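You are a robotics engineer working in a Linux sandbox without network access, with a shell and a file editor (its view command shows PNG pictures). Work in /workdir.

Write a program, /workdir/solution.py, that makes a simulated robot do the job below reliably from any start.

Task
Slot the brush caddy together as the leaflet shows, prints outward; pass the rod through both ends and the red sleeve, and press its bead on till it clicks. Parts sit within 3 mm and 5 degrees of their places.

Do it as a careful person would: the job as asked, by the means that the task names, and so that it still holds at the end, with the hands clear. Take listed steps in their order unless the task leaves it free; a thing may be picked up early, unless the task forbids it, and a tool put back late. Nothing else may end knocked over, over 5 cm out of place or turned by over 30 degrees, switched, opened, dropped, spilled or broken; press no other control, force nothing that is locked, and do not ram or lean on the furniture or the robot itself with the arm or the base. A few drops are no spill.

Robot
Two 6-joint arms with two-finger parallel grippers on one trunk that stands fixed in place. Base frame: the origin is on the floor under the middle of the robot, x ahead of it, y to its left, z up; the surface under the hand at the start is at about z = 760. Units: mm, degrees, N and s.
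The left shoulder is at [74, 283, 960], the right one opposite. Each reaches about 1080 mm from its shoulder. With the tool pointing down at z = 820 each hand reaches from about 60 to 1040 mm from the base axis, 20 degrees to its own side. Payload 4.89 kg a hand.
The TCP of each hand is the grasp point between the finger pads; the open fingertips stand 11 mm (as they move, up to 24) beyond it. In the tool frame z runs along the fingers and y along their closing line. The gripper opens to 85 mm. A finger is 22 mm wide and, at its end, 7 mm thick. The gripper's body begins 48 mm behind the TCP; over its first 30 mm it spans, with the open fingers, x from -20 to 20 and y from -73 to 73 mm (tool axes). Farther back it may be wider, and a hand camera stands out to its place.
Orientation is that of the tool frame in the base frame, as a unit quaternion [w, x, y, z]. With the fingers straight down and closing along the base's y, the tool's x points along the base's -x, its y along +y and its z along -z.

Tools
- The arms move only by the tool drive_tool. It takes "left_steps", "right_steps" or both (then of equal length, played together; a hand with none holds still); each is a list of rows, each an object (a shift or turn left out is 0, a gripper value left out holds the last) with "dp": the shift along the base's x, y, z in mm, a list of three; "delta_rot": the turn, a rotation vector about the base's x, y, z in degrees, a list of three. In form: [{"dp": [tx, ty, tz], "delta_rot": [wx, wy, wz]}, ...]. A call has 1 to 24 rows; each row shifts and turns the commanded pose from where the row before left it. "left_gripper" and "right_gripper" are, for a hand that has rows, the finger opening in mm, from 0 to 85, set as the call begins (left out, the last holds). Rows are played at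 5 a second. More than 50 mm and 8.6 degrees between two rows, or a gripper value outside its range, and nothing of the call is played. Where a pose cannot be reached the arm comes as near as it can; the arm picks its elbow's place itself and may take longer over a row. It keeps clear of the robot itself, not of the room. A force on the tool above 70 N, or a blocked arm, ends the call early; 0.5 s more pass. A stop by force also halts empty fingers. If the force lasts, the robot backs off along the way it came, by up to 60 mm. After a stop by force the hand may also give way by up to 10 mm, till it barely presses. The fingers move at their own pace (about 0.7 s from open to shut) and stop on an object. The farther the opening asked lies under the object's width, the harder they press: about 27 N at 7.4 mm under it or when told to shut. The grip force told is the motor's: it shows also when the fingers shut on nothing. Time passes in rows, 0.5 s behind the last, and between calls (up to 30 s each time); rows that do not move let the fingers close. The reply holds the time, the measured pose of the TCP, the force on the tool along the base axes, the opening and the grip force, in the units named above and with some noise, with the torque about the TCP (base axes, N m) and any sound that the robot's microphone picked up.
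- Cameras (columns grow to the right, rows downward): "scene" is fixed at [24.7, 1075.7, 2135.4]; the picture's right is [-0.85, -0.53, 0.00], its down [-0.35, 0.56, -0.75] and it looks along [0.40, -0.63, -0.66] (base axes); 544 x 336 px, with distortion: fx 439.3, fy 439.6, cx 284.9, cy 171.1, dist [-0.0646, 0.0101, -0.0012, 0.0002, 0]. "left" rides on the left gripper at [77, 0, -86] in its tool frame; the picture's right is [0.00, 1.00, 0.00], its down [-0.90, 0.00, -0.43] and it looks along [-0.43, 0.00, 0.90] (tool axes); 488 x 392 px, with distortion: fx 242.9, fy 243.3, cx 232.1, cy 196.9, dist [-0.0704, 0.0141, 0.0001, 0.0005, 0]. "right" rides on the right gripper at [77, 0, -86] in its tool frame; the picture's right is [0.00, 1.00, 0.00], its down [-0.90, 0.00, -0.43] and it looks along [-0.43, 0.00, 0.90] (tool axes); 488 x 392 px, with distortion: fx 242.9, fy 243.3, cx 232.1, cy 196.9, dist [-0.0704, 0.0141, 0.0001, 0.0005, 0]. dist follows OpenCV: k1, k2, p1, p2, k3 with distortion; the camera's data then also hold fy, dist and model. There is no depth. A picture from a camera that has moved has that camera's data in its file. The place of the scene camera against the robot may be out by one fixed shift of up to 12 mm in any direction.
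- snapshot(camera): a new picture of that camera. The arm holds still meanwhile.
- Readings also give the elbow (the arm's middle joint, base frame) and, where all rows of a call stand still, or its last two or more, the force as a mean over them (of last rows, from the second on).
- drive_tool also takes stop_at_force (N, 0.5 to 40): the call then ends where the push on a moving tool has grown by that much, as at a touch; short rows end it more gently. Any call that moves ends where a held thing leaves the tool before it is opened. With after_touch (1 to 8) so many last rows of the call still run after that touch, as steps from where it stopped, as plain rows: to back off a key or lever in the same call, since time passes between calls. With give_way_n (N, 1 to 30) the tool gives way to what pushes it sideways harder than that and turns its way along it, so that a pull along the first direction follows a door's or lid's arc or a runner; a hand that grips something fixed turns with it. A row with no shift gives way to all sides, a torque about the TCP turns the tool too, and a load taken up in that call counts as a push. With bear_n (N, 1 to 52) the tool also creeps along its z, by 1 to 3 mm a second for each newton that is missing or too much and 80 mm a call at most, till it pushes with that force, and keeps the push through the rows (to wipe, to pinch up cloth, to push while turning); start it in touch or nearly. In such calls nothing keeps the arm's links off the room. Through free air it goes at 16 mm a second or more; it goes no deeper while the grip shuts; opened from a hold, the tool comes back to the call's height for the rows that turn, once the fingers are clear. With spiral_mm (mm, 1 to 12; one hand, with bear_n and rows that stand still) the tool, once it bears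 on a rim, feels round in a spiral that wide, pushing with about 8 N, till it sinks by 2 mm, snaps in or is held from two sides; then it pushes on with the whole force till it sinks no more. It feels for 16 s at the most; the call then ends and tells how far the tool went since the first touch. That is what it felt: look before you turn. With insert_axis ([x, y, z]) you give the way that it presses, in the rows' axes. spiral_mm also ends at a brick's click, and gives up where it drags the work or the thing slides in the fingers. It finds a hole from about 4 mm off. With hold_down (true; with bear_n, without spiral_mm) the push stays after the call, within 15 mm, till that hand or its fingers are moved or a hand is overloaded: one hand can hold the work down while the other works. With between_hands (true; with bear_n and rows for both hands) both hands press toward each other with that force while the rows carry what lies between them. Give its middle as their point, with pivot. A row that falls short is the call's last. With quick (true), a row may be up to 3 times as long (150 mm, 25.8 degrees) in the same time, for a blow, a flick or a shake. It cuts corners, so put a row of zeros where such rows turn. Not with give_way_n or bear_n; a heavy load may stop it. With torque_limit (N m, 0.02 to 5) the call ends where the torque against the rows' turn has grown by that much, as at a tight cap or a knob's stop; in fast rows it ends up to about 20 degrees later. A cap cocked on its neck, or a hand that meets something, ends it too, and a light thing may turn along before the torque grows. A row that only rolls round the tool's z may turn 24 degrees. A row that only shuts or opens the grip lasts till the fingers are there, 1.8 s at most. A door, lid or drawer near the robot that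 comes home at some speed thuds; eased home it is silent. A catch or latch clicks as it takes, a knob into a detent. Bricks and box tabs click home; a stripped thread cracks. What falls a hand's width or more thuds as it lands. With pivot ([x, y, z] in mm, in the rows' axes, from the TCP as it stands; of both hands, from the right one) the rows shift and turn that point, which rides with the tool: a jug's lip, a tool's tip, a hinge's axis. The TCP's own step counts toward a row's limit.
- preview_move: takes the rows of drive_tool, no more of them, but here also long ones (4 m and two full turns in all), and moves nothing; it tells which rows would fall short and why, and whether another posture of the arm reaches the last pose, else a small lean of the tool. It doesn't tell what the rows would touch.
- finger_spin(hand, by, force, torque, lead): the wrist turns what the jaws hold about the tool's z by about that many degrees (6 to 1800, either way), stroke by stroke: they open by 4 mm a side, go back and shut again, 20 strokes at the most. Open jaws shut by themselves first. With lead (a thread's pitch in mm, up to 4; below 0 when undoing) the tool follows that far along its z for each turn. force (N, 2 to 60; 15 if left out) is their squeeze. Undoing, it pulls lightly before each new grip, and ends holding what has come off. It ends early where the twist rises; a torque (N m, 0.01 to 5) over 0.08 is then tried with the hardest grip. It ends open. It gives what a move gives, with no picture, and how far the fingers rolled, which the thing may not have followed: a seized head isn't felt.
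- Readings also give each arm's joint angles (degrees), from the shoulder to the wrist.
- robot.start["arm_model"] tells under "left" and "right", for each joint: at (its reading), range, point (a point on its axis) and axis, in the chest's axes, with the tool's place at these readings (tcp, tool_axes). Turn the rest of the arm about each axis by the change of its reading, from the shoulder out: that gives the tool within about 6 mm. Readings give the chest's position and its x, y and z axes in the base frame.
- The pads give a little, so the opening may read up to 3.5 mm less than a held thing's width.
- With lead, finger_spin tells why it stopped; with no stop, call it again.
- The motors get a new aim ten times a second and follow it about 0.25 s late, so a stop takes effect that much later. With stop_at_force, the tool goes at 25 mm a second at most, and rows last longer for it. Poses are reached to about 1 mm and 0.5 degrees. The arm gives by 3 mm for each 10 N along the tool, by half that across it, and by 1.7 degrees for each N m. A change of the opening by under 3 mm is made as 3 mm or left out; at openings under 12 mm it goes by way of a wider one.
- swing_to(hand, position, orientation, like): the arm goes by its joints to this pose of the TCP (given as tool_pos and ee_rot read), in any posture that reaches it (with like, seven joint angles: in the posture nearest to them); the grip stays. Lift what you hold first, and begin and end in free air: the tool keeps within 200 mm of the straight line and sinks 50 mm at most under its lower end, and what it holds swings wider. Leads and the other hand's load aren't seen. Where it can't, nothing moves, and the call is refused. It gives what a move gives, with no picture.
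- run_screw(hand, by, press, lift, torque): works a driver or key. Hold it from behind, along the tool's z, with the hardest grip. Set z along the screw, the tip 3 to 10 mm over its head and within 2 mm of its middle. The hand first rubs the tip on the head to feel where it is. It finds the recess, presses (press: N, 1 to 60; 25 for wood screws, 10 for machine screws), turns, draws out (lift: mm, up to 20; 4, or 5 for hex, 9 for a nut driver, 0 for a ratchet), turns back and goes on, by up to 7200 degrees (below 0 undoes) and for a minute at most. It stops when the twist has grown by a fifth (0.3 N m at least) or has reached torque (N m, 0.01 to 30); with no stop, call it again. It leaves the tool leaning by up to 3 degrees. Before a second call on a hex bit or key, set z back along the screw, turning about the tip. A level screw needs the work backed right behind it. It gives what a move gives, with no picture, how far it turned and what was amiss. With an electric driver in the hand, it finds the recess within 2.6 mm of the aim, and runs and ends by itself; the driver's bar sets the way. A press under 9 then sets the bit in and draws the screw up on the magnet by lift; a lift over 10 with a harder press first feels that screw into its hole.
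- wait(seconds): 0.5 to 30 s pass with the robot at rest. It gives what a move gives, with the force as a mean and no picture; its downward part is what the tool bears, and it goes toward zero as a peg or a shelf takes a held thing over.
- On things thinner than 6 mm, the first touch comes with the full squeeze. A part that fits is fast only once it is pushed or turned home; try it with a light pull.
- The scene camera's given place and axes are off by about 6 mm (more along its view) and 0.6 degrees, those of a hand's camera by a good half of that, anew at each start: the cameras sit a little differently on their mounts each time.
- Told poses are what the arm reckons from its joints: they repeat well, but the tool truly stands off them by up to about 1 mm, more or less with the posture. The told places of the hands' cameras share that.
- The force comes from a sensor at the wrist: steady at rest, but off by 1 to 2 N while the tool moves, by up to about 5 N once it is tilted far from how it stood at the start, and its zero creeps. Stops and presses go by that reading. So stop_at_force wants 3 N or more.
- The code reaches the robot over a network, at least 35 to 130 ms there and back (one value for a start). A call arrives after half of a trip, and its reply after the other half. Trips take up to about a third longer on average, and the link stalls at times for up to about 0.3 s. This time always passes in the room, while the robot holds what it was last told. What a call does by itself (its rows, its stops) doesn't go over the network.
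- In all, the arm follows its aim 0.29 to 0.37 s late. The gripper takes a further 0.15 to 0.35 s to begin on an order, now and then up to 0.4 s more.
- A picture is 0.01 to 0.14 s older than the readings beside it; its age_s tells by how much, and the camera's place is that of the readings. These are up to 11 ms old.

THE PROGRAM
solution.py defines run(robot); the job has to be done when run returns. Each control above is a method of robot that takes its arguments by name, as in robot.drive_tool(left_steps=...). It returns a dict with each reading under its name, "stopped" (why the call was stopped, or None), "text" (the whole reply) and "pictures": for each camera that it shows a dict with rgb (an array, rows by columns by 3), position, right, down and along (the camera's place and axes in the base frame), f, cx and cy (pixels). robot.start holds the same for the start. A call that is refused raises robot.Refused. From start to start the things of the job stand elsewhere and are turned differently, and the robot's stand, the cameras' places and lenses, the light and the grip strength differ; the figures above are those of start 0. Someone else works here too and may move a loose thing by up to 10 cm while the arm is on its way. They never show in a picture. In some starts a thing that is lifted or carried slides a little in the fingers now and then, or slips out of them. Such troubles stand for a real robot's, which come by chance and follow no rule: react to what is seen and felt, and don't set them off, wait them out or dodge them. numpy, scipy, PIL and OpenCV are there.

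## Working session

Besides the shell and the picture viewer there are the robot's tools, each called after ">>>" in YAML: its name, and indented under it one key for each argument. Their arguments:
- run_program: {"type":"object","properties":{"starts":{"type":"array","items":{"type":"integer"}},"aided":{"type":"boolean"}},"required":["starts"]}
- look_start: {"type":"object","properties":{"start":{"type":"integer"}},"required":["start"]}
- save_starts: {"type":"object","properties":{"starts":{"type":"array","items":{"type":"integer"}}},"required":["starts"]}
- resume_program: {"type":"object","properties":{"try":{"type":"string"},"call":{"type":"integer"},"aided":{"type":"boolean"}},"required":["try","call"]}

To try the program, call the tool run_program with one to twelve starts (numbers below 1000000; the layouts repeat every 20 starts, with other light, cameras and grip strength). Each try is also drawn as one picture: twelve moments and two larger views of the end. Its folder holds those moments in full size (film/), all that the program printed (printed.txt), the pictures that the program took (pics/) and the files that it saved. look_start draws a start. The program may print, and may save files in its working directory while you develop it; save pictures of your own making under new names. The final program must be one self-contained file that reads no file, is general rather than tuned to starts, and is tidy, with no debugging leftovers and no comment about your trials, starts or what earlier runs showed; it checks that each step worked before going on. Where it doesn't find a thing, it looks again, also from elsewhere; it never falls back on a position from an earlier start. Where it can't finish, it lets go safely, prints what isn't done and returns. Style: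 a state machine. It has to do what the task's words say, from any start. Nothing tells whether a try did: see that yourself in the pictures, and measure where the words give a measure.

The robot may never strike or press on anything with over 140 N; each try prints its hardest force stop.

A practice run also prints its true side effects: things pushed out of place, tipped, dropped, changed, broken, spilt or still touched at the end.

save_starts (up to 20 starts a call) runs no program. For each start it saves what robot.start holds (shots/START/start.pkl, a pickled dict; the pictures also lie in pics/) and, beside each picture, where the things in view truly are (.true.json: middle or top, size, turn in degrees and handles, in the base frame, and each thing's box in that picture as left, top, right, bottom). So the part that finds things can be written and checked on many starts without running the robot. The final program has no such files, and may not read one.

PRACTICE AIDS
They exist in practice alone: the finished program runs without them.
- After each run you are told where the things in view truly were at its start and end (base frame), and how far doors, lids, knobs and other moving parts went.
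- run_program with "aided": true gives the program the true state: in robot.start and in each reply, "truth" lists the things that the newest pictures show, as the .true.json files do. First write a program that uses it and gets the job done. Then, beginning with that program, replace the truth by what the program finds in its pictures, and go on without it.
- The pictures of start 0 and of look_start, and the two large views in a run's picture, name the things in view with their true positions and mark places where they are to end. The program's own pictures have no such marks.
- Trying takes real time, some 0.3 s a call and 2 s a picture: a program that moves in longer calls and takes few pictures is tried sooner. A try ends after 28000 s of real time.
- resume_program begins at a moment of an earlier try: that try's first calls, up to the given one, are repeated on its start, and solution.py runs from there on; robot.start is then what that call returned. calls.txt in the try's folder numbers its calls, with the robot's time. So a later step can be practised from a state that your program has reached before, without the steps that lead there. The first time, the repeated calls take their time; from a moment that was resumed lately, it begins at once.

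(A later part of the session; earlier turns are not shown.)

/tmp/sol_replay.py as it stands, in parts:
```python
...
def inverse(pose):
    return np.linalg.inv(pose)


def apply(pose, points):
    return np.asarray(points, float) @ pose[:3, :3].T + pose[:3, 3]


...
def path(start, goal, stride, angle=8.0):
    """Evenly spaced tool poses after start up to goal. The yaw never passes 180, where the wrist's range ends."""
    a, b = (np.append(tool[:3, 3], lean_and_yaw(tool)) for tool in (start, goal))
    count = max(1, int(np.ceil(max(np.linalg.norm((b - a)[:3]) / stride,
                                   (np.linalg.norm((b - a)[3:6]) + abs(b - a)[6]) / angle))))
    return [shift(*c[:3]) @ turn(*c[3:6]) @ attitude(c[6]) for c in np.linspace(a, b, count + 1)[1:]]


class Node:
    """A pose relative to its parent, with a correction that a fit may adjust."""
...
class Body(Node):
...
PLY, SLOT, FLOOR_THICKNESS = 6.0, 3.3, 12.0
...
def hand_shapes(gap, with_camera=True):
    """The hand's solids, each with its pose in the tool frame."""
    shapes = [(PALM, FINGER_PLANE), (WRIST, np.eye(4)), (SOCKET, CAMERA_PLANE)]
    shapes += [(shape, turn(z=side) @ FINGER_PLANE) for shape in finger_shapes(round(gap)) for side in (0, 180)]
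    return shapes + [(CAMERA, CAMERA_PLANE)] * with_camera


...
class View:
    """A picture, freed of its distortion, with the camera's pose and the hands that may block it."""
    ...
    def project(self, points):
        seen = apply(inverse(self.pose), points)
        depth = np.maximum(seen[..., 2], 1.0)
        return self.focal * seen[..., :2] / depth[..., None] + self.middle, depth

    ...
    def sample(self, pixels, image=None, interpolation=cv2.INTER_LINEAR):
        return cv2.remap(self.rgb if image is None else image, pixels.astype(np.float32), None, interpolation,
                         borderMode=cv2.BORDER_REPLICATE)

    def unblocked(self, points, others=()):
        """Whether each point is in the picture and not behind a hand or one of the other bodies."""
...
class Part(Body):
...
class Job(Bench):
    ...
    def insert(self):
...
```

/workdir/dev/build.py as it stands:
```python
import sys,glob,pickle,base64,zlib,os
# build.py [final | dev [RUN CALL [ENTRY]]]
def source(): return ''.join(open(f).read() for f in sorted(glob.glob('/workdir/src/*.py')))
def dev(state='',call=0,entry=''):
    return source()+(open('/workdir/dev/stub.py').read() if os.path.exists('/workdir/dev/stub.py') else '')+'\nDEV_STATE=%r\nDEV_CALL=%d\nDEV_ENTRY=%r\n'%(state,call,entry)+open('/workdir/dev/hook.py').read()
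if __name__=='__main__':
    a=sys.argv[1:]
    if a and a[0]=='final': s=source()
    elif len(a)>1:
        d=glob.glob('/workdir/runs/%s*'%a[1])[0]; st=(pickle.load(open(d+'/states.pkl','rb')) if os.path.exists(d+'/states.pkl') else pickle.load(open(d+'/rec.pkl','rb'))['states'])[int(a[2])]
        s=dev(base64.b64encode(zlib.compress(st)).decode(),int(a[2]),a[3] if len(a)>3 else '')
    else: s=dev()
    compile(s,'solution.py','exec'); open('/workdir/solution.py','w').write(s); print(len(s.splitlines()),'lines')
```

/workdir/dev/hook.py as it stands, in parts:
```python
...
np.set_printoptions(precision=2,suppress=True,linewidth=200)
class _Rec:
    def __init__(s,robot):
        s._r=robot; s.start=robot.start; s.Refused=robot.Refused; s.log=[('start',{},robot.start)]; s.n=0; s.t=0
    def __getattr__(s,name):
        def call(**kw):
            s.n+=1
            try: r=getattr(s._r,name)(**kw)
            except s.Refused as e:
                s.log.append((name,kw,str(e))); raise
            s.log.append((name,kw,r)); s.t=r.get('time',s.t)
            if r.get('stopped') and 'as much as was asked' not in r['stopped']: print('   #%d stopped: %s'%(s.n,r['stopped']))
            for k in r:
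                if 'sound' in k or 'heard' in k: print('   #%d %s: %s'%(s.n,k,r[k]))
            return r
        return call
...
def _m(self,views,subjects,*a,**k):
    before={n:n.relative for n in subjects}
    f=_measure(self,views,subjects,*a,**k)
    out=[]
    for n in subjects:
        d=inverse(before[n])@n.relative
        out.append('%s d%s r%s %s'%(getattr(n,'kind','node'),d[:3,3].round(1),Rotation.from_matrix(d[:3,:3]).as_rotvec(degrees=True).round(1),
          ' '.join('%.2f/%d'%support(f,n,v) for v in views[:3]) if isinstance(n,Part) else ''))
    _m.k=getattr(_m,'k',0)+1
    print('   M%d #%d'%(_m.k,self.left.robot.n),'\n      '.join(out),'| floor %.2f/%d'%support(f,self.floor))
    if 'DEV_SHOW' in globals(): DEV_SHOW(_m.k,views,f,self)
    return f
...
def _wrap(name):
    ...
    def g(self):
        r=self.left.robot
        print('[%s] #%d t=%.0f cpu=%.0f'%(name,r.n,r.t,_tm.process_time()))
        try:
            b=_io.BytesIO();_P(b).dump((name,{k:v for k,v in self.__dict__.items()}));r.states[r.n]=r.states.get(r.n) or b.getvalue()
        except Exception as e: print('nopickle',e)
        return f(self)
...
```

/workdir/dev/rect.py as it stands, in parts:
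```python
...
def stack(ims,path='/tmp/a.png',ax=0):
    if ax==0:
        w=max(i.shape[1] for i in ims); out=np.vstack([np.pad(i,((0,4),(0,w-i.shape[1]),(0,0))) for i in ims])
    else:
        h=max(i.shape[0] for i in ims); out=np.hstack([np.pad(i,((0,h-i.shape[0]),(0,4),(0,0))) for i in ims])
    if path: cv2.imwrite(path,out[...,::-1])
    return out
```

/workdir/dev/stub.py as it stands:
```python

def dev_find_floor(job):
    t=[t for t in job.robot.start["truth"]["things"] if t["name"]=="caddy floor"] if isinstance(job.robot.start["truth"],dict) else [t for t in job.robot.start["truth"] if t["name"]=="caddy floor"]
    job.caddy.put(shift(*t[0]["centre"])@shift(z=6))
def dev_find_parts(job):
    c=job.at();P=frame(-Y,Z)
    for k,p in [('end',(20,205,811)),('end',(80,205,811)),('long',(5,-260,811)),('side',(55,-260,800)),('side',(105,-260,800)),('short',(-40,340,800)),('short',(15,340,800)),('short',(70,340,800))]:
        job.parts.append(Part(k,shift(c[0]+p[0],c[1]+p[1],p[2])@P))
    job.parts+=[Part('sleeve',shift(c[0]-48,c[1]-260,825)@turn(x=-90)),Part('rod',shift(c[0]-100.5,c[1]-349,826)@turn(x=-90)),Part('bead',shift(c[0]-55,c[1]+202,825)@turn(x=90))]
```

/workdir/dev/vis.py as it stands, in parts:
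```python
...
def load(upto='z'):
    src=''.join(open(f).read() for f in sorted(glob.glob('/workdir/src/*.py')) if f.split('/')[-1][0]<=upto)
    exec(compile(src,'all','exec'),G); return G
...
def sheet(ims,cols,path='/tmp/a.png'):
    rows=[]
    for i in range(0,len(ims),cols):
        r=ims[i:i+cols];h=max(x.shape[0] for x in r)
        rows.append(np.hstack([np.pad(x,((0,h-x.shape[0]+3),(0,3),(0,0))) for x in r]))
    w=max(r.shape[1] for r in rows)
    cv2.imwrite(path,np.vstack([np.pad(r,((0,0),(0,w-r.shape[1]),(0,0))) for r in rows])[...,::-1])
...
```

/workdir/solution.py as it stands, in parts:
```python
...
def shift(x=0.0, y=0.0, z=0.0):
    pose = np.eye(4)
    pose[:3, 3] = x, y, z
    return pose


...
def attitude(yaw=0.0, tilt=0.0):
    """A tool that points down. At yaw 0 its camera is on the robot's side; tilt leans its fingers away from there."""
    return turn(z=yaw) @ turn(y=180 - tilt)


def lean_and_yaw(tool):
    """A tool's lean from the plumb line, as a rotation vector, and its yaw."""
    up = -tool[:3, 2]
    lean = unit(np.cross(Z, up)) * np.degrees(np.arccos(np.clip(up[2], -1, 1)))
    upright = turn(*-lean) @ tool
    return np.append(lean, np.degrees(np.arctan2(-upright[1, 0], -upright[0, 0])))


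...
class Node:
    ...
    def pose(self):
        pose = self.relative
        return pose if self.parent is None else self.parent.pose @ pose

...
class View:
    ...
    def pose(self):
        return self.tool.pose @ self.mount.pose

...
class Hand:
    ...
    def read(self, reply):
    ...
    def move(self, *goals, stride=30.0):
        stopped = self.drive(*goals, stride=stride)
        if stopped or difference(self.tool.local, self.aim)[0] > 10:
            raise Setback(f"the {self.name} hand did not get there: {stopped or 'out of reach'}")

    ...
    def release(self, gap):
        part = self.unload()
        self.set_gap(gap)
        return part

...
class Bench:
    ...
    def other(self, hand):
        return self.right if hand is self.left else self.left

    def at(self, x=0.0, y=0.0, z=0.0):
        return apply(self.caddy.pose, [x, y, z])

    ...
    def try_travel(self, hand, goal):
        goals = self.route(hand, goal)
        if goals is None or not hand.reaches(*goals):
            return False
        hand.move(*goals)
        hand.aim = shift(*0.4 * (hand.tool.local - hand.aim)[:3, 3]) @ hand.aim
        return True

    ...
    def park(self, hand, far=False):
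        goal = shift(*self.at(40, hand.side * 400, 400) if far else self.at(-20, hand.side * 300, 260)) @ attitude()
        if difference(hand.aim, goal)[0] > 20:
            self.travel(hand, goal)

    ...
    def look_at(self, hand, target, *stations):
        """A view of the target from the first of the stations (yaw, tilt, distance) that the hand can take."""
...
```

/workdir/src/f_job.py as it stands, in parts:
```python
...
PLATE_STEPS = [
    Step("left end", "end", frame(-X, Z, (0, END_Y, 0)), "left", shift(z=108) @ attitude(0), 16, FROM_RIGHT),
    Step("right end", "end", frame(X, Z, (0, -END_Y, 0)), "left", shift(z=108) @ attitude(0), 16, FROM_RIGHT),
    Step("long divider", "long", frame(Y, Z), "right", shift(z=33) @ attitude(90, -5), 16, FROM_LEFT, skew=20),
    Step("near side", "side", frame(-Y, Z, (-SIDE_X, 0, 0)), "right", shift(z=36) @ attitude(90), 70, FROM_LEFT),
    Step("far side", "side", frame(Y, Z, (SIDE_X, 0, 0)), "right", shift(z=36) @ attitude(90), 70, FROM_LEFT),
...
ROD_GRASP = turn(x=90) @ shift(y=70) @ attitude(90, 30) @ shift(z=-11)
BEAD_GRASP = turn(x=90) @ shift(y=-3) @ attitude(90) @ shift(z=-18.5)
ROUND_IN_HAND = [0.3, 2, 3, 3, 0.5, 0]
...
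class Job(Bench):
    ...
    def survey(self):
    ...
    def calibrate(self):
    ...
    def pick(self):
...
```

View /tmp/a.png

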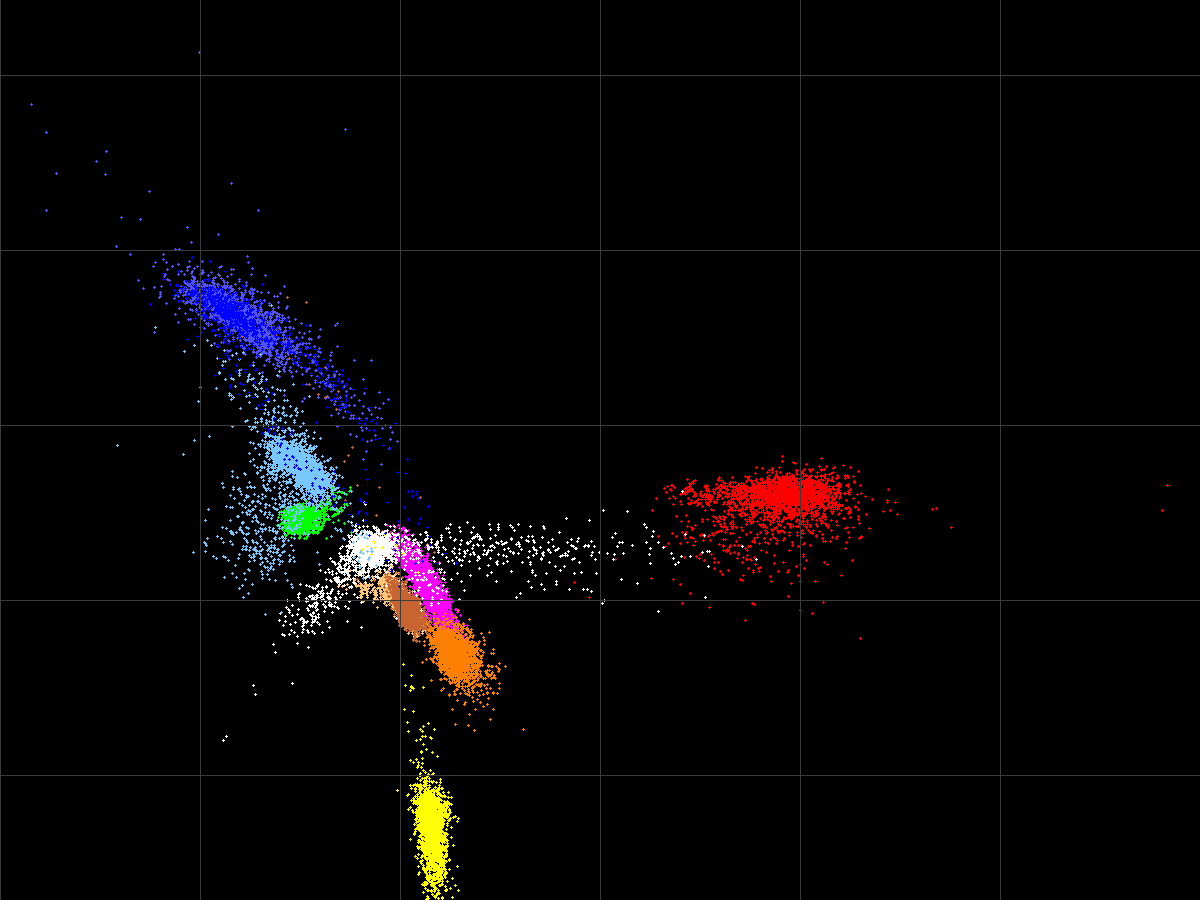

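```bash
cd /workdir; cat > dev/e6.py <<'E'

def run(robot):
    r=_Rec(robot); r.states={}
    try:
        job=Job(r); job.survey(); job.calibrate()
        rng=np.random.default_rng(int(abs(job.at()[0]*1000))%100000)
        kinds=list(rng.permutation(['end','long','side','short','sleeve','rod','bead']))[:5]
        for k in kinds:
            try:
                part=min([p for p in job.parts if p.kind==k],key=lambda p:p.pose[0,3])
                if part.is_plate:
                    job.steps=[s for s in PLATE_STEPS if s.kind==k]; job.part=part; job.pick(); hand=job.hand
                else:
                    getattr(job,'take_'+k)(); hand=job.right if k=='rod' else job.left
                c=job.at(rng.uniform(-60,60),0,0); f=rng.uniform(.2,1.1)
                p=hand.aim[:3,3]*(1-f)+c*f; p[2]=hand.aim[2,3]+rng.uniform(20,110)
                l=lean_and_yaw(hand.aim)
                goal=shift(*p)@attitude(l[3]*rng.uniform(.3,1),rng.uniform(0,12))
                for up in (0,60,120):
                    if job.try_travel(hand,shift(z=up)@goal): break
                hand.release(50); job.parts.remove(part)
                hand.move(shift(z=max(0,1080-hand.aim[2,3]))@hand.aim)
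                job.park(hand)
            except Setback as e:
                print('SB',k,e.args[0])
                for h in (job.left,job.right):
                    h.release(50); h.move(shift(z=max(0,1050-h.aim[2,3]))@h.aim)
                job.parts.remove(part) if part in job.parts else None
        views=[]
        for hand,y in ((job.left,250),(job.left,0),(job.right,-250),(job.right,0)):
            job.park(job.other(hand),far=True); s=hand.side
            for yaw,tilt in ((0,-25),(0,20),(-80*s,15),(-135*s,5),(70*s,10)) if y or s>0 else ((-80*s,15),(-135*s,5)):
                try: views.append(job.look_at(hand,job.at(0,y,10),(yaw,tilt,350)))
                except Setback as e: print('no view',hand.name,y,yaw,tilt)
        _pk.dump(dict(kinds=kinds,caddy=job.caddy.pose,parts=[(p.kind,p.pose) for p in job.parts],views=[dict(rgb=v.rgb.astype(np.uint8),valid=v.valid,focal=v.focal,middle=v.middle,pose=v.pose,tool=v.tool.pose,cam='left' if v.mount is job.left.mount else 'right',blockers=[b.pose for b in v.blockers]) for v in views]),open('det.pkl','wb'))
        print(kinds)
    except Exception: print(_tb.format_exc())
    finally: _pk.dump(dict(log=r.log,states={},state='',call=0,entry=''),open('rec.pkl','wb'))
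E
sed -i 's/BEAD_GRASP = turn(x=90) @ shift(y=-3) @ attitude(90) @ shift(z=-18.5)/BEAD_GRASP = turn(x=90) @ shift(y=-3) @ attitude(90) @ shift(z=-21)/' src/f_job.py
python - <<'E'
import re
s=open('/workdir/dev/hook.py').read()
s=s.replace("class _Rec:","""_logf=[]
def say(*a): print(*a,file=_sys.stdout if 'DEV_SHOW' in globals() else (_logf or _logf.append(open('log.txt','w',buffering=1)) or _logf)[0])
class _Rec:""")
s=s.replace("print('   #%d","say('   #%d").replace("print('   M%d","say('   M%d").replace("print('[%s]","say('[%s]")
open('/workdir/dev/hook.py','w').write(s)
E
python dev/build.py dev; cat dev/e6.py >> solution.py
```

```text
1182 lines
```

>>> run_program:
  starts: [1,3,5,8,12,16]
  aided: true

```text
start 1: the program ran to its end; ended at 231 s after 161 calls; force stops 0; side effects: none; picture: runs/014_start1/film.png
truly, at the start (base frame, mm): berry end panel middle [550.0, 225.0, 878.0], turned -90.0 degrees; long divider middle [475.0, -240.0, 833.0], turned -90.0 degrees; flower side panel middle [575.0, -240.0, 832.0], turned -90.0 degrees; flower side panel middle [525.0, -240.0, 832.0], turned -90.0 degrees; short divider middle [540.0, 360.0, 828.0], turned -90.0 degrees; short divider middle [485.0, 360.0, 828.0], turned -90.0 degrees; short divider middle [430.0, 360.0, 828.0], turned -90.0 degrees; handle sleeve middle [422.0, -240.0, 825.0], turned 5.0 degrees; handle rod middle [369.0, -236.0, 827.0], turned 180.0 degrees; drying box door middle [801.0, -226.0, 887.0], turned to 0.0 degrees (shut 0.0, open 110.0); mixing cup middle [732.0, 358.0, 795.0], turned -90.0 degrees; paint cup middle [720.0, 450.0, 790.0], turned -90.0 degrees; bead jar lid middle [870.0, 460.0, 847.0], turned -90.0 degrees; wax tin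 middle [750.0, 245.0, 770.0], turned -90.0 degrees; leaflet middle [930.0, -265.0, 1133.0], turned -90.0 degrees; bead bowl middle [850.0, 340.0, 783.0], turned -90.0 degrees
truly, at the end (base frame, mm): berry end panel middle [550.0, 225.0, 878.0], turned -90.0 degrees; berry end panel middle [512.0, 65.0, 890.0], turned -116.0 degrees; long divider middle [472.0, -64.0, 851.0], turned -144.0 degrees; flower side panel middle [575.0, -240.0, 832.0], turned -90.0 degrees; flower side panel middle [506.0, -20.0, 815.0], turned -145.0 degrees; short divider middle [540.0, 360.0, 828.0], turned -90.0 degrees; short divider middle [485.0, 360.0, 828.0], turned -90.0 degrees; short divider middle [430.0, 360.0, 828.0], turned -90.0 degrees; handle sleeve middle [422.0, -240.0, 825.0], turned 4.0 degrees; handle rod middle [369.0, -236.0, 827.0], turned 180.0 degrees; handle bead middle [415.0, 222.0, 825.0], turned 91.0 degrees; caddy floor middle [470.0, 20.0, 806.0], turned -90.0 degrees; caddy work board middle [470.0, 20.0, 793.0], turned -90.0 degrees; sponge middle [750.0, 45.0, 776.0]; drying box door middle [801.0, -226.0, 887.0], turned to 0.0 degrees (shut 0.0, open 110.0); felt block middle [725.0, 155.0, 774.0], turned -55.0 degrees
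truly, parts that move: drying box door turns from 0 (shut) to 110 (open) degrees: 0 at the start, 0 to 0 on the way, 0 at the end; drying box knob turns from -35 (shut) to 35 (open) degrees: -35 at the start, -35 to -35 on the way, -35 at the end
SB sleeve the fingers met something above the sleeve
SB bead the right hand has no clear way
[np.str_('side'), np.str_('end'), np.str_('sleeve'), np.str_('bead'), np.str_('long')]

start 3: the program ran to its end; ended at 236 s after 177 calls; force stops 0; side effects: none; picture: runs/014_start3/film.png
truly, at the start (base frame, mm): berry end panel middle [650.0, 225.0, 878.0], turned -90.0 degrees; berry end panel middle [590.0, 225.0, 878.0], turned -90.0 degrees; long divider middle [575.0, -240.0, 833.0], turned -90.0 degrees; flower side panel middle [675.0, -240.0, 832.0], turned -90.0 degrees; flower side panel middle [625.0, -240.0, 832.0], turned -90.0 degrees; short divider middle [640.0, 360.0, 828.0], turned -90.0 degrees; short divider middle [585.0, 360.0, 828.0], turned -90.0 degrees; short divider middle [530.0, 360.0, 828.0], turned -90.0 degrees; handle sleeve middle [522.0, -240.0, 825.0], turned 5.0 degrees; handle rod middle [469.0, -236.0, 827.0], turned 180.0 degrees; handle bead middle [515.0, 222.0, 825.0], turned 91.0 degrees; caddy floor middle [570.0, 20.0, 806.0], turned -90.0 degrees; caddy work board middle [570.0, 20.0, 793.0], turned -90.0 degrees; drying box door middle [901.0, -226.0, 887.0], turned to 0.0 degrees (shut 0.0, open 110.0); mixing cup middle [832.0, 358.0, 795.0], turned -90.0 degrees; drying box knob middle [894.0, -404.0, 840.0], turned to -35.0 degrees (shut -35.0, open 35.0)
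truly, at the end (base frame, mm): berry end panel middle [650.0, 225.0, 878.0], turned -90.0 degrees; berry end panel middle [588.0, 26.0, 890.0], turned -101.0 degrees; long divider middle [574.0, -240.0, 834.0], turned -90.0 degrees; flower side panel middle [675.0, -240.0, 832.0], turned -90.0 degrees; flower side panel middle [632.0, -182.0, 821.0], turned -99.0 degrees; short divider middle [640.0, 360.0, 828.0], turned -90.0 degrees; short divider middle [585.0, 360.0, 828.0], turned -90.0 degrees; short divider middle [548.0, 262.0, 828.0], turned -85.0 degrees; handle sleeve middle [522.0, -240.0, 825.0], turned -3.0 degrees; handle rod middle [554.0, 53.0, 820.0], turned 150.0 degrees; handle bead middle [362.0, 196.0, 771.0], turned 29.0 degrees; caddy floor middle [570.0, 20.0, 806.0], turned -90.0 degrees; caddy work board middle [570.0, 20.0, 793.0], turned -90.0 degrees; drying box door middle [901.0, -226.0, 887.0], turned to 0.0 degrees (shut 0.0, open 110.0); sponge middle [850.0, 45.0, 776.0]; felt block middle [825.0, 155.0, 774.0], turned -55.0 degrees
truly, parts that move: drying box door turns from 0 (shut) to 110 (open) degrees: 0 at the start, 0 to 0 on the way, 0 at the end; drying box knob turns from -35 (shut) to 35 (open) degrees: -35 at the start, -35 to -35 on the way, -35 at the end
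[np.str_('side'), np.str_('rod'), np.str_('end'), np.str_('bead'), np.str_('short')]

start 5: the program ran to its end; ended at 226 s after 162 calls; force stops 0; side effects: none; picture: runs/014_start5/film.png
truly, at the start (base frame, mm): berry end panel middle [600.0, 175.0, 878.0], turned -90.0 degrees; berry end panel middle [540.0, 175.0, 878.0], turned -90.0 degrees; long divider middle [525.0, -290.0, 833.0], turned -90.0 degrees; flower side panel middle [625.0, -290.0, 832.0], turned -90.0 degrees; flower side panel middle [575.0, -290.0, 832.0], turned -90.0 degrees; short divider middle [590.0, 310.0, 828.0], turned -90.0 degrees; short divider middle [535.0, 310.0, 828.0], turned -90.0 degrees; short divider middle [480.0, 310.0, 828.0], turned -90.0 degrees; handle sleeve middle [472.0, -290.0, 825.0], turned 5.0 degrees; handle rod middle [419.0, -286.0, 827.0], turned 180.0 degrees; handle bead middle [465.0, 172.0, 825.0], turned 91.0 degrees; caddy floor middle [520.0, -30.0, 806.0], turned -90.0 degrees; caddy work board middle [520.0, -30.0, 793.0], turned -90.0 degrees; mixing cup middle [782.0, 308.0, 795.0], turned -90.0 degrees; felt block middle [775.0, 105.0, 774.0], turned -55.0 degrees; wax tin middle [800.0, 195.0, 770.0], turned -90.0 degrees
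truly, at the end (base frame, mm): berry end panel middle [600.0, 175.0, 878.0], turned -90.0 degrees; berry end panel middle [540.0, 175.0, 878.0], turned -90.0 degrees; long divider middle [525.0, -290.0, 833.0], turned -90.0 degrees; flower side panel middle [625.0, -290.0, 832.0], turned -90.0 degrees; flower side panel middle [535.0, -50.0, 815.0], turned -112.0 degrees; short divider middle [590.0, 310.0, 828.0], turned -90.0 degrees; short divider middle [535.0, 310.0, 828.0], turned -90.0 degrees; short divider middle [454.0, 239.0, 803.0], turned -46.0 degrees; handle sleeve middle [472.0, -290.0, 825.0], turned -3.0 degrees; handle rod middle [495.0, -99.0, 823.0], turned 177.0 degrees; handle bead middle [465.0, 172.0, 825.0], turned 91.0 degrees; caddy floor middle [520.0, -30.0, 806.0], turned -90.0 degrees; caddy work board middle [520.0, -30.0, 793.0], turned -90.0 degrees; sponge middle [800.0, -5.0, 776.0]; drying box door middle [851.0, -276.0, 887.0], turned to 0.0 degrees (shut 0.0, open 110.0); felt block middle [775.0, 105.0, 774.0], turned -55.0 degrees
truly, parts that move: drying box door turns from 0 (shut) to 110 (open) degrees: 0 at the start, 0 to 0 on the way, 0 at the end; drying box knob turns from -35 (shut) to 35 (open) degrees: -35 at the start, -35 to -35 on the way, -35 at the end
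SB sleeve the fingers met something above the sleeve
SB bead the right hand has no clear way
[np.str_('sleeve'), np.str_('bead'), np.str_('side'), np.str_('short'), np.str_('rod')]

start 8: the program ran to its end; ended at 244 s after 177 calls; force stops 0; side effects: none; picture: runs/014_start8/film.png
truly, at the start (base frame, mm): berry end panel middle [550.0, 175.0, 878.0], turned -90.0 degrees; berry end panel middle [490.0, 175.0, 878.0], turned -90.0 degrees; long divider middle [475.0, -290.0, 833.0], turned -90.0 degrees; flower side panel middle [575.0, -290.0, 832.0], turned -90.0 degrees; flower side panel middle [525.0, -290.0, 832.0], turned -90.0 degrees; short divider middle [540.0, 310.0, 828.0], turned -90.0 degrees; short divider middle [485.0, 310.0, 828.0], turned -90.0 degrees; short divider middle [430.0, 310.0, 828.0], turned -90.0 degrees; handle sleeve middle [422.0, -290.0, 825.0], turned 5.0 degrees; handle rod middle [369.0, -286.0, 827.0], turned 180.0 degrees; handle bead middle [415.0, 172.0, 825.0], turned 91.0 degrees; caddy floor middle [470.0, -30.0, 806.0], turned -90.0 degrees; drying box door middle [801.0, -276.0, 887.0], turned to 0.0 degrees (shut 0.0, open 110.0); caddy work board middle [470.0, -30.0, 793.0], turned -90.0 degrees; leaflet middle [930.0, -315.0, 1133.0], turned -90.0 degrees; mixing cup middle [732.0, 308.0, 795.0], turned -90.0 degrees
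truly, at the end (base frame, mm): berry end panel middle [550.0, 175.0, 878.0], turned -90.0 degrees; berry end panel middle [624.0, -3.0, 794.0], turned -90.0 degrees; long divider middle [538.0, -164.0, 817.0], turned -123.0 degrees; flower side panel middle [575.0, -290.0, 832.0], turned -90.0 degrees; flower side panel middle [502.0, -50.0, 815.0], turned -108.0 degrees; short divider middle [540.0, 310.0, 828.0], turned -90.0 degrees; short divider middle [485.0, 310.0, 828.0], turned -90.0 degrees; short divider middle [430.0, 310.0, 828.0], turned -90.0 degrees; handle sleeve middle [422.0, -290.0, 825.0], turned 4.0 degrees; handle rod middle [511.0, -6.0, 827.0], turned 141.0 degrees; handle bead middle [644.0, -102.0, 772.0], turned 164.0 degrees; caddy floor middle [470.0, -30.0, 806.0], turned -90.0 degrees; caddy work board middle [470.0, -30.0, 793.0], turned -90.0 degrees; sponge middle [750.0, -5.0, 776.0]; drying box door middle [801.0, -276.0, 887.0], turned to 0.0 degrees (shut 0.0, open 110.0); felt block middle [725.0, 105.0, 774.0], turned -55.0 degrees
truly, parts that move: drying box door turns from 0 (shut) to 110 (open) degrees: 0 at the start, 0 to 0 on the way, 0 at the end; drying box knob turns from -35 (shut) to 35 (open) degrees: -35 at the start, -35 to -35 on the way, -35 at the end
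[np.str_('side'), np.str_('bead'), np.str_('long'), np.str_('end'), np.str_('rod')]

start 12: the program ran to its end; ended at 229 s after 168 calls; force stops 0; side effects: cd rod on the floor; picture: runs/014_start12/film.png
truly, at the start (base frame, mm): berry end panel middle [550.0, 125.0, 878.0], turned -90.0 degrees; berry end panel middle [490.0, 125.0, 878.0], turned -90.0 degrees; long divider middle [475.0, -340.0, 833.0], turned -90.0 degrees; flower side panel middle [575.0, -340.0, 832.0], turned -90.0 degrees; flower side panel middle [525.0, -340.0, 832.0], turned -90.0 degrees; short divider middle [540.0, 260.0, 828.0], turned -90.0 degrees; short divider middle [485.0, 260.0, 828.0], turned -90.0 degrees; short divider middle [430.0, 260.0, 828.0], turned -90.0 degrees; handle sleeve middle [422.0, -340.0, 825.0], turned 5.0 degrees; handle rod middle [369.0, -336.0, 827.0], turned 180.0 degrees; handle bead middle [415.0, 122.0, 825.0], turned 91.0 degrees; drying box door middle [801.0, -326.0, 887.0], turned to 0.0 degrees (shut 0.0, open 110.0); leaflet middle [930.0, -365.0, 1133.0], turned -90.0 degrees; caddy floor middle [470.0, -80.0, 806.0], turned -90.0 degrees; felt block middle [725.0, 55.0, 774.0], turned -55.0 degrees; caddy work board middle [470.0, -80.0, 793.0], turned -90.0 degrees
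truly, at the end (base frame, mm): berry end panel middle [550.0, 125.0, 878.0], turned -90.0 degrees; berry end panel middle [453.0, 88.0, 832.0], turned -145.0 degrees; long divider middle [482.0, -252.0, 826.0], turned -113.0 degrees; flower side panel middle [575.0, -340.0, 832.0], turned -90.0 degrees; flower side panel middle [525.0, -340.0, 832.0], turned -90.0 degrees; short divider middle [540.0, 260.0, 828.0], turned -90.0 degrees; short divider middle [485.0, 260.0, 828.0], turned -90.0 degrees; short divider middle [455.0, 156.0, 841.0], turned -8.0 degrees; handle sleeve middle [421.0, -340.0, 825.0], turned -172.0 degrees; handle bead middle [415.0, 119.0, 826.0], turned -90.0 degrees; caddy floor middle [470.0, -80.0, 806.0], turned -90.0 degrees; caddy work board middle [470.0, -80.0, 793.0], turned -90.0 degrees; drying box door middle [801.0, -326.0, 887.0], turned to 0.0 degrees (shut 0.0, open 110.0); sponge middle [750.0, -55.0, 776.0]; felt block middle [725.0, 55.0, 774.0], turned -55.0 degrees; leaflet middle [930.0, -365.0, 1133.0], turned -90.0 degrees
truly, parts that move: drying box door turns from 0 (shut) to 110 (open) degrees: 0 at the start, 0 to 0 on the way, 0 at the end; drying box knob turns from -35 (shut) to 35 (open) degrees: -35 at the start, -35 to -35 on the way, -35 at the end
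SB bead the bead is not where it was
[np.str_('rod'), np.str_('end'), np.str_('bead'), np.str_('short'), np.str_('long')]

start 16: the program ran to its end; ended at 245 s after 176 calls; force stops 0; side effects: none; picture: runs/014_start16/film.png
truly, at the start (base frame, mm): berry end panel middle [650.0, 175.0, 878.0], turned -90.0 degrees; berry end panel middle [590.0, 175.0, 878.0], turned -90.0 degrees; long divider middle [575.0, -290.0, 833.0], turned -90.0 degrees; flower side panel middle [675.0, -290.0, 832.0], turned -90.0 degrees; flower side panel middle [625.0, -290.0, 832.0], turned -90.0 degrees; short divider middle [640.0, 310.0, 828.0], turned -90.0 degrees; short divider middle [585.0, 310.0, 828.0], turned -90.0 degrees; short divider middle [530.0, 310.0, 828.0], turned -90.0 degrees; handle sleeve middle [522.0, -290.0, 825.0], turned 5.0 degrees; handle rod middle [469.0, -286.0, 827.0], turned 180.0 degrees; handle bead middle [515.0, 172.0, 825.0], turned 91.0 degrees; drying box door middle [901.0, -276.0, 887.0], turned to 0.0 degrees (shut 0.0, open 110.0); caddy floor middle [570.0, -30.0, 806.0], turned -90.0 degrees; caddy work board middle [570.0, -30.0, 793.0], turned -90.0 degrees; drying box knob middle [894.0, -454.0, 840.0], turned to -35.0 degrees (shut -35.0, open 35.0); leaflet middle [1030.0, -315.0, 1133.0], turned -90.0 degrees
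truly, at the end (base frame, mm): berry end panel middle [653.0, 175.0, 878.0], turned -90.0 degrees; berry end panel middle [646.0, 74.0, 816.0], turned -93.0 degrees; long divider middle [667.0, -42.0, 809.0], turned -126.0 degrees; flower side panel middle [675.0, -290.0, 832.0], turned -90.0 degrees; flower side panel middle [625.0, -290.0, 832.0], turned -90.0 degrees; short divider middle [640.0, 310.0, 828.0], turned -90.0 degrees; short divider middle [585.0, 310.0, 828.0], turned -90.0 degrees; short divider middle [525.0, 36.0, 840.0], turned -55.0 degrees; handle sleeve middle [554.0, -222.0, 811.0], turned -5.0 degrees; handle rod middle [564.0, -94.0, 817.0], turned 142.0 degrees; handle bead middle [515.0, 172.0, 825.0], turned 91.0 degrees; caddy floor middle [570.0, -30.0, 806.0], turned -90.0 degrees; caddy work board middle [570.0, -30.0, 793.0], turned -90.0 degrees; sponge middle [850.0, -5.0, 776.0]; drying box door middle [901.0, -276.0, 887.0], turned to 0.0 degrees (shut 0.0, open 110.0); felt block middle [825.0, 105.0, 774.0], turned -55.0 degrees
truly, parts that move: drying box door turns from 0 (shut) to 110 (open) degrees: 0 at the start, 0 to 0 on the way, 0 at the end; drying box knob turns from -35 (shut) to 35 (open) degrees: -35 at the start, -35 to -35 on the way, -35 at the end
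[np.str_('long'), np.str_('rod'), np.str_('end'), np.str_('short'), np.str_('sleeve')]
```

```bash
cd /workdir; cat > dev/detview.py <<'E'
import sys,glob,pickle,numpy as np,cv2
sys.path.insert(0,'/workdir/dev'); from vis import sheet
ims=[]
for f in sorted(glob.glob('/workdir/runs/014*/det.pkl')):
    d=pickle.load(open(f,'rb')); print(f,len(d['views']))
    for i in eval(sys.argv[1]):
        im=np.ascontiguousarray(d['views'][i]['rgb'][::-1,::-1][90:-16,16:-16]); cv2.putText(im,f.split('/')[-2]+' %d'%i,(4,14),0,.5,(255,255,0)); ims.append(im)
sheet(ims,4)
E
python dev/detview.py "[6,7]"; cat runs/014_start*/printed.txt | grep -c "no view"
```

```text
/workdir/runs/014_start1/det.pkl 17
/workdir/runs/014_start12/det.pkl 17
/workdir/runs/014_start16/det.pkl 17
/workdir/runs/014_start3/det.pkl 17
/workdir/runs/014_start5/det.pkl 17
/workdir/runs/014_start8/det.pkl 17
0
```

View /tmp/a.png

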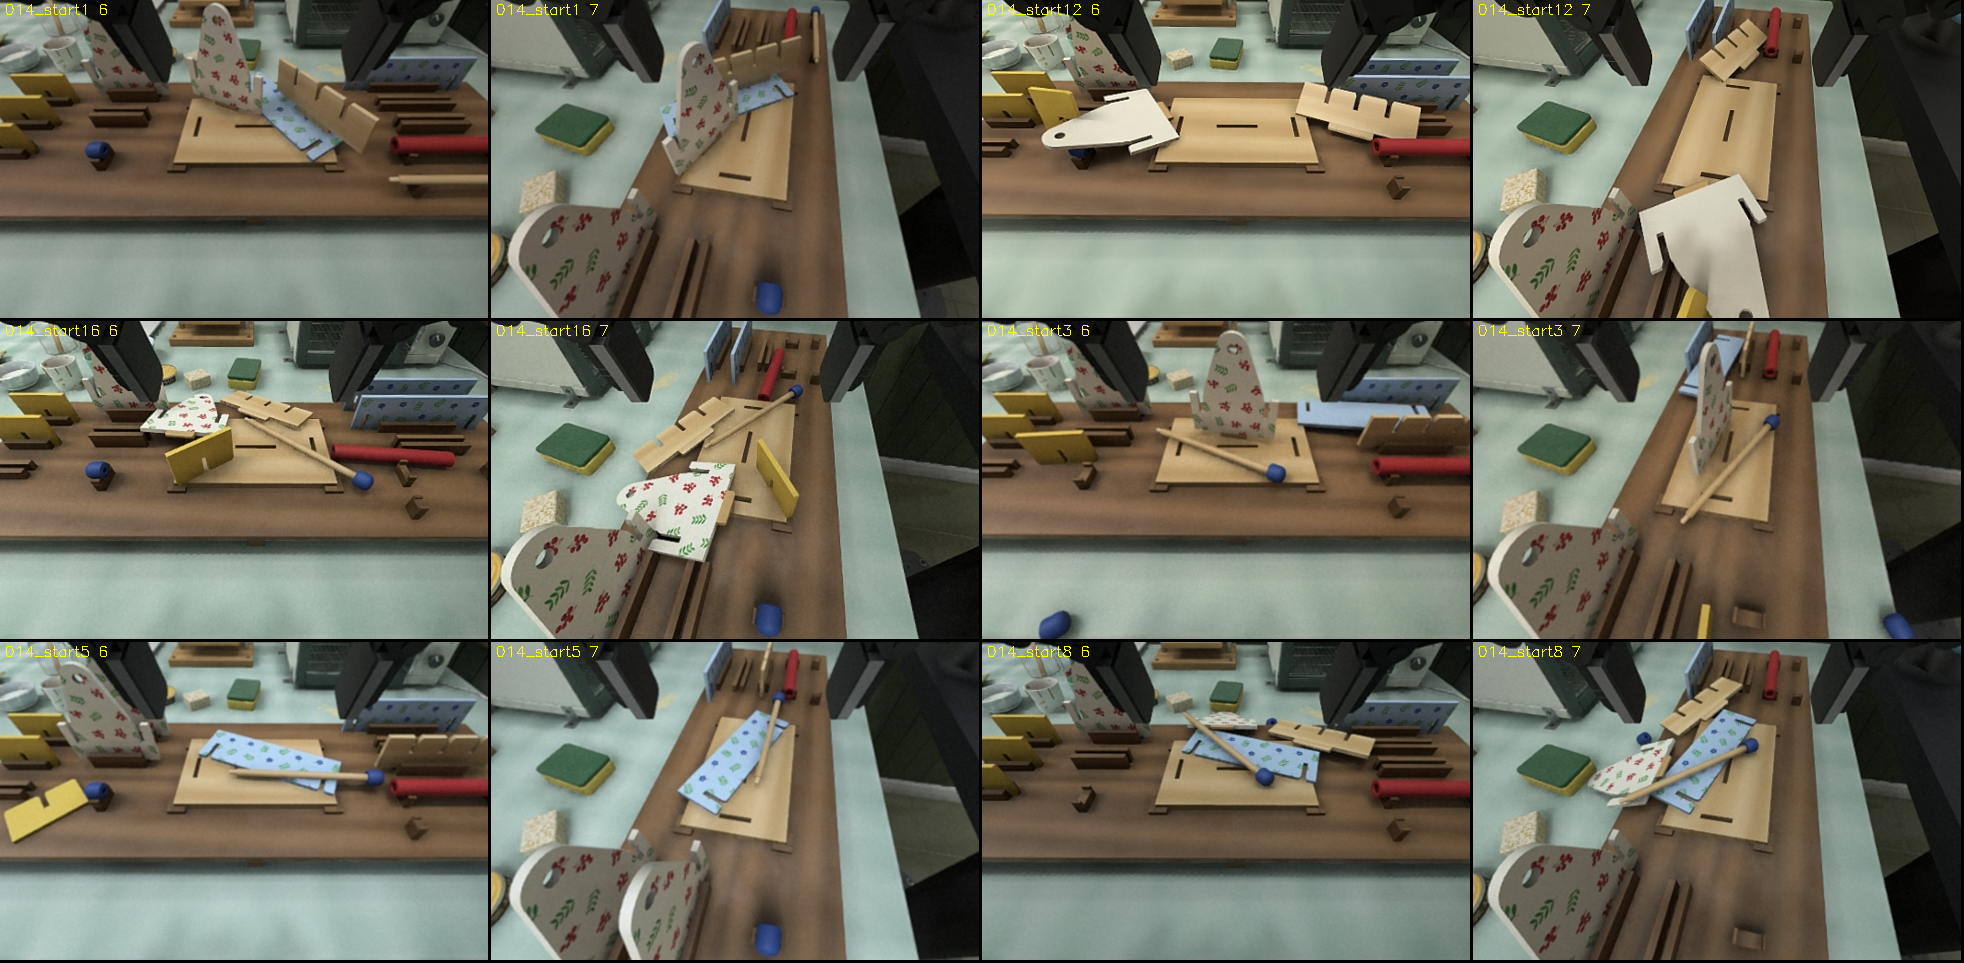

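```bash
cd /workdir; cat >> src/c_find.py <<'E'


def tints(rgb):
    """Colours as the logarithms of red against green, of blue against green, and of green."""
    red, green, blue = np.moveaxis(np.log(rgb), -1, 0)
    return np.stack([red - green, blue - green, green], -1)


def floor_tint(views, floor):
    """How one camera renders the floor's top, which all other colours are told against."""
    points = apply(floor.pose, list(product(range(-56, 57, 16), range(-72, 73, 16), [FLOOR_THICKNESS / 2])))
    return np.median(np.vstack([tints(view.sample(view.project(points)[0][None])[0])[view.unblocked(points)]
                                for view in views]), 0)


# Each paint runs from its tint in the shade to its tint in full light.
PAINTS = {
    "cream": [(-0.05, 0.12, -0.8), (-0.13, 0.26, 0.3)],
    "sky": [(-0.24, 0.35, -1.2), (-0.33, 0.45, 0.1)],
    "wood": [(0.17, -0.19, -1.3), (-0.02, 0.02, 0.1)],
    "yellow": [(0.08, -0.68, -1.0), (0.0, -0.55, 0.1)],
    "red": [(1.0, 0.29, -2.0), (0.8, 0.29, -0.8)],
    "blue": [(-0.4, 0.82, -2.0), (-0.4, 0.75, -0.5)],
    "board": [(0.13, -0.05, -1.0), (0.02, 0.12, -0.3)],
    "table": [(-0.25, 0.23, -0.7), (-0.24, 0.23, 0.3)],
}
PAINT_OF = {"floor": "wood", "end": "cream", "side": "sky", "long": "wood", "short": "yellow", "sleeve": "red",
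            "rod": "wood", "bead": "blue"}


def paint_map(view, white):
    """For each pixel the number of the nearest paint, or -1 where none is near."""
    scale = np.array([1, 1, 0.15], np.float32)
    colours = (tints(cv2.GaussianBlur(view.rgb, (0, 0), 0.7)) - white.astype(np.float32)) * scale
    gaps = []
    for shade, light in np.array(list(PAINTS.values()), np.float32) * scale:
        share = np.clip((colours - shade) @ (light - shade) / np.sum((light - shade) ** 2), 0, 1)
        gaps.append(np.linalg.norm(colours - shade - share[..., None] * (light - shade), axis=-1)
                    / (0.08 + 0.2 * np.linalg.norm(shade[:2])))
    return np.where(np.min(gaps, 0) < 1, np.argmin(gaps, 0), -1)
E
cat > dev/det.py <<'E'
import sys,glob,pickle,time,numpy as np,cv2
sys.path.insert(0,'/workdir/dev'); import vis
globals().update(vis.load('e'))
np.set_printoptions(precision=2,suppress=True,linewidth=200)
def scene(f):
    d=pickle.load(open(f,'rb')); views=[]
    sh=[s for s,_ in hand_shapes(85,False)+hand_shapes(85)]
    for x in d['views']:
        v=View.__new__(View); v.rgb=x['rgb'].astype(np.float32).clip(1,255); v.valid=x['valid']; v.focal=x['focal']; v.middle=x['middle']
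        v.tool=Node(x['tool']); v.mount=Node(inverse(x['tool'])@x['pose']); v.blockers=[Body(s,p) for s,p in zip(sh,x['blockers'])]; v.cam=x['cam']; views.append(v)
    caddy=Node(d['caddy']); floor=Part('floor',shift(z=-6),caddy)
    for cam in('left','right'):
        mine=[v for v in views if v.cam==cam]; w=floor_tint(mine,floor)
        if '014' in f:
            import os
            R=pickle.load(open(os.path.dirname(f)+'/rec.pkl','rb'))['log']
            p=[r['pictures'][cam]['rgb'] for n,kw,r in R[4:45] if n=='snapshot' and kw['camera']==cam][:2]
            w=np.median(np.vstack([tints(a[175:215,190:280].reshape(-1,3).astype(float)) for a in p]),0)
        for v in mine: v.white=w
    return d,views,caddy,floor
E
cat > /tmp/t.py <<'E'
exec(open('/workdir/dev/det.py').read())
pal=np.array([(255,255,255),(120,200,255),(255,160,40),(255,255,0),(255,0,0),(0,0,255),(90,40,40),(0,110,0),(0,0,0)],np.uint8)
ims=[]
for f in sorted(glob.glob('/workdir/runs/014*/det.pkl')):
    d,views,caddy,floor=scene(f)
    for i in (6,7):
        v=views[i]; ims.append(np.ascontiguousarray(pal[paint_map(v,v.white)][::-1,::-1][90:-16,16:-16]))
vis.sheet(ims,4)
E
python /tmp/t.py
```

```text
all:544: RuntimeWarning: divide by zero encountered in log
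all:545: RuntimeWarning: invalid value encountered in subtract
```

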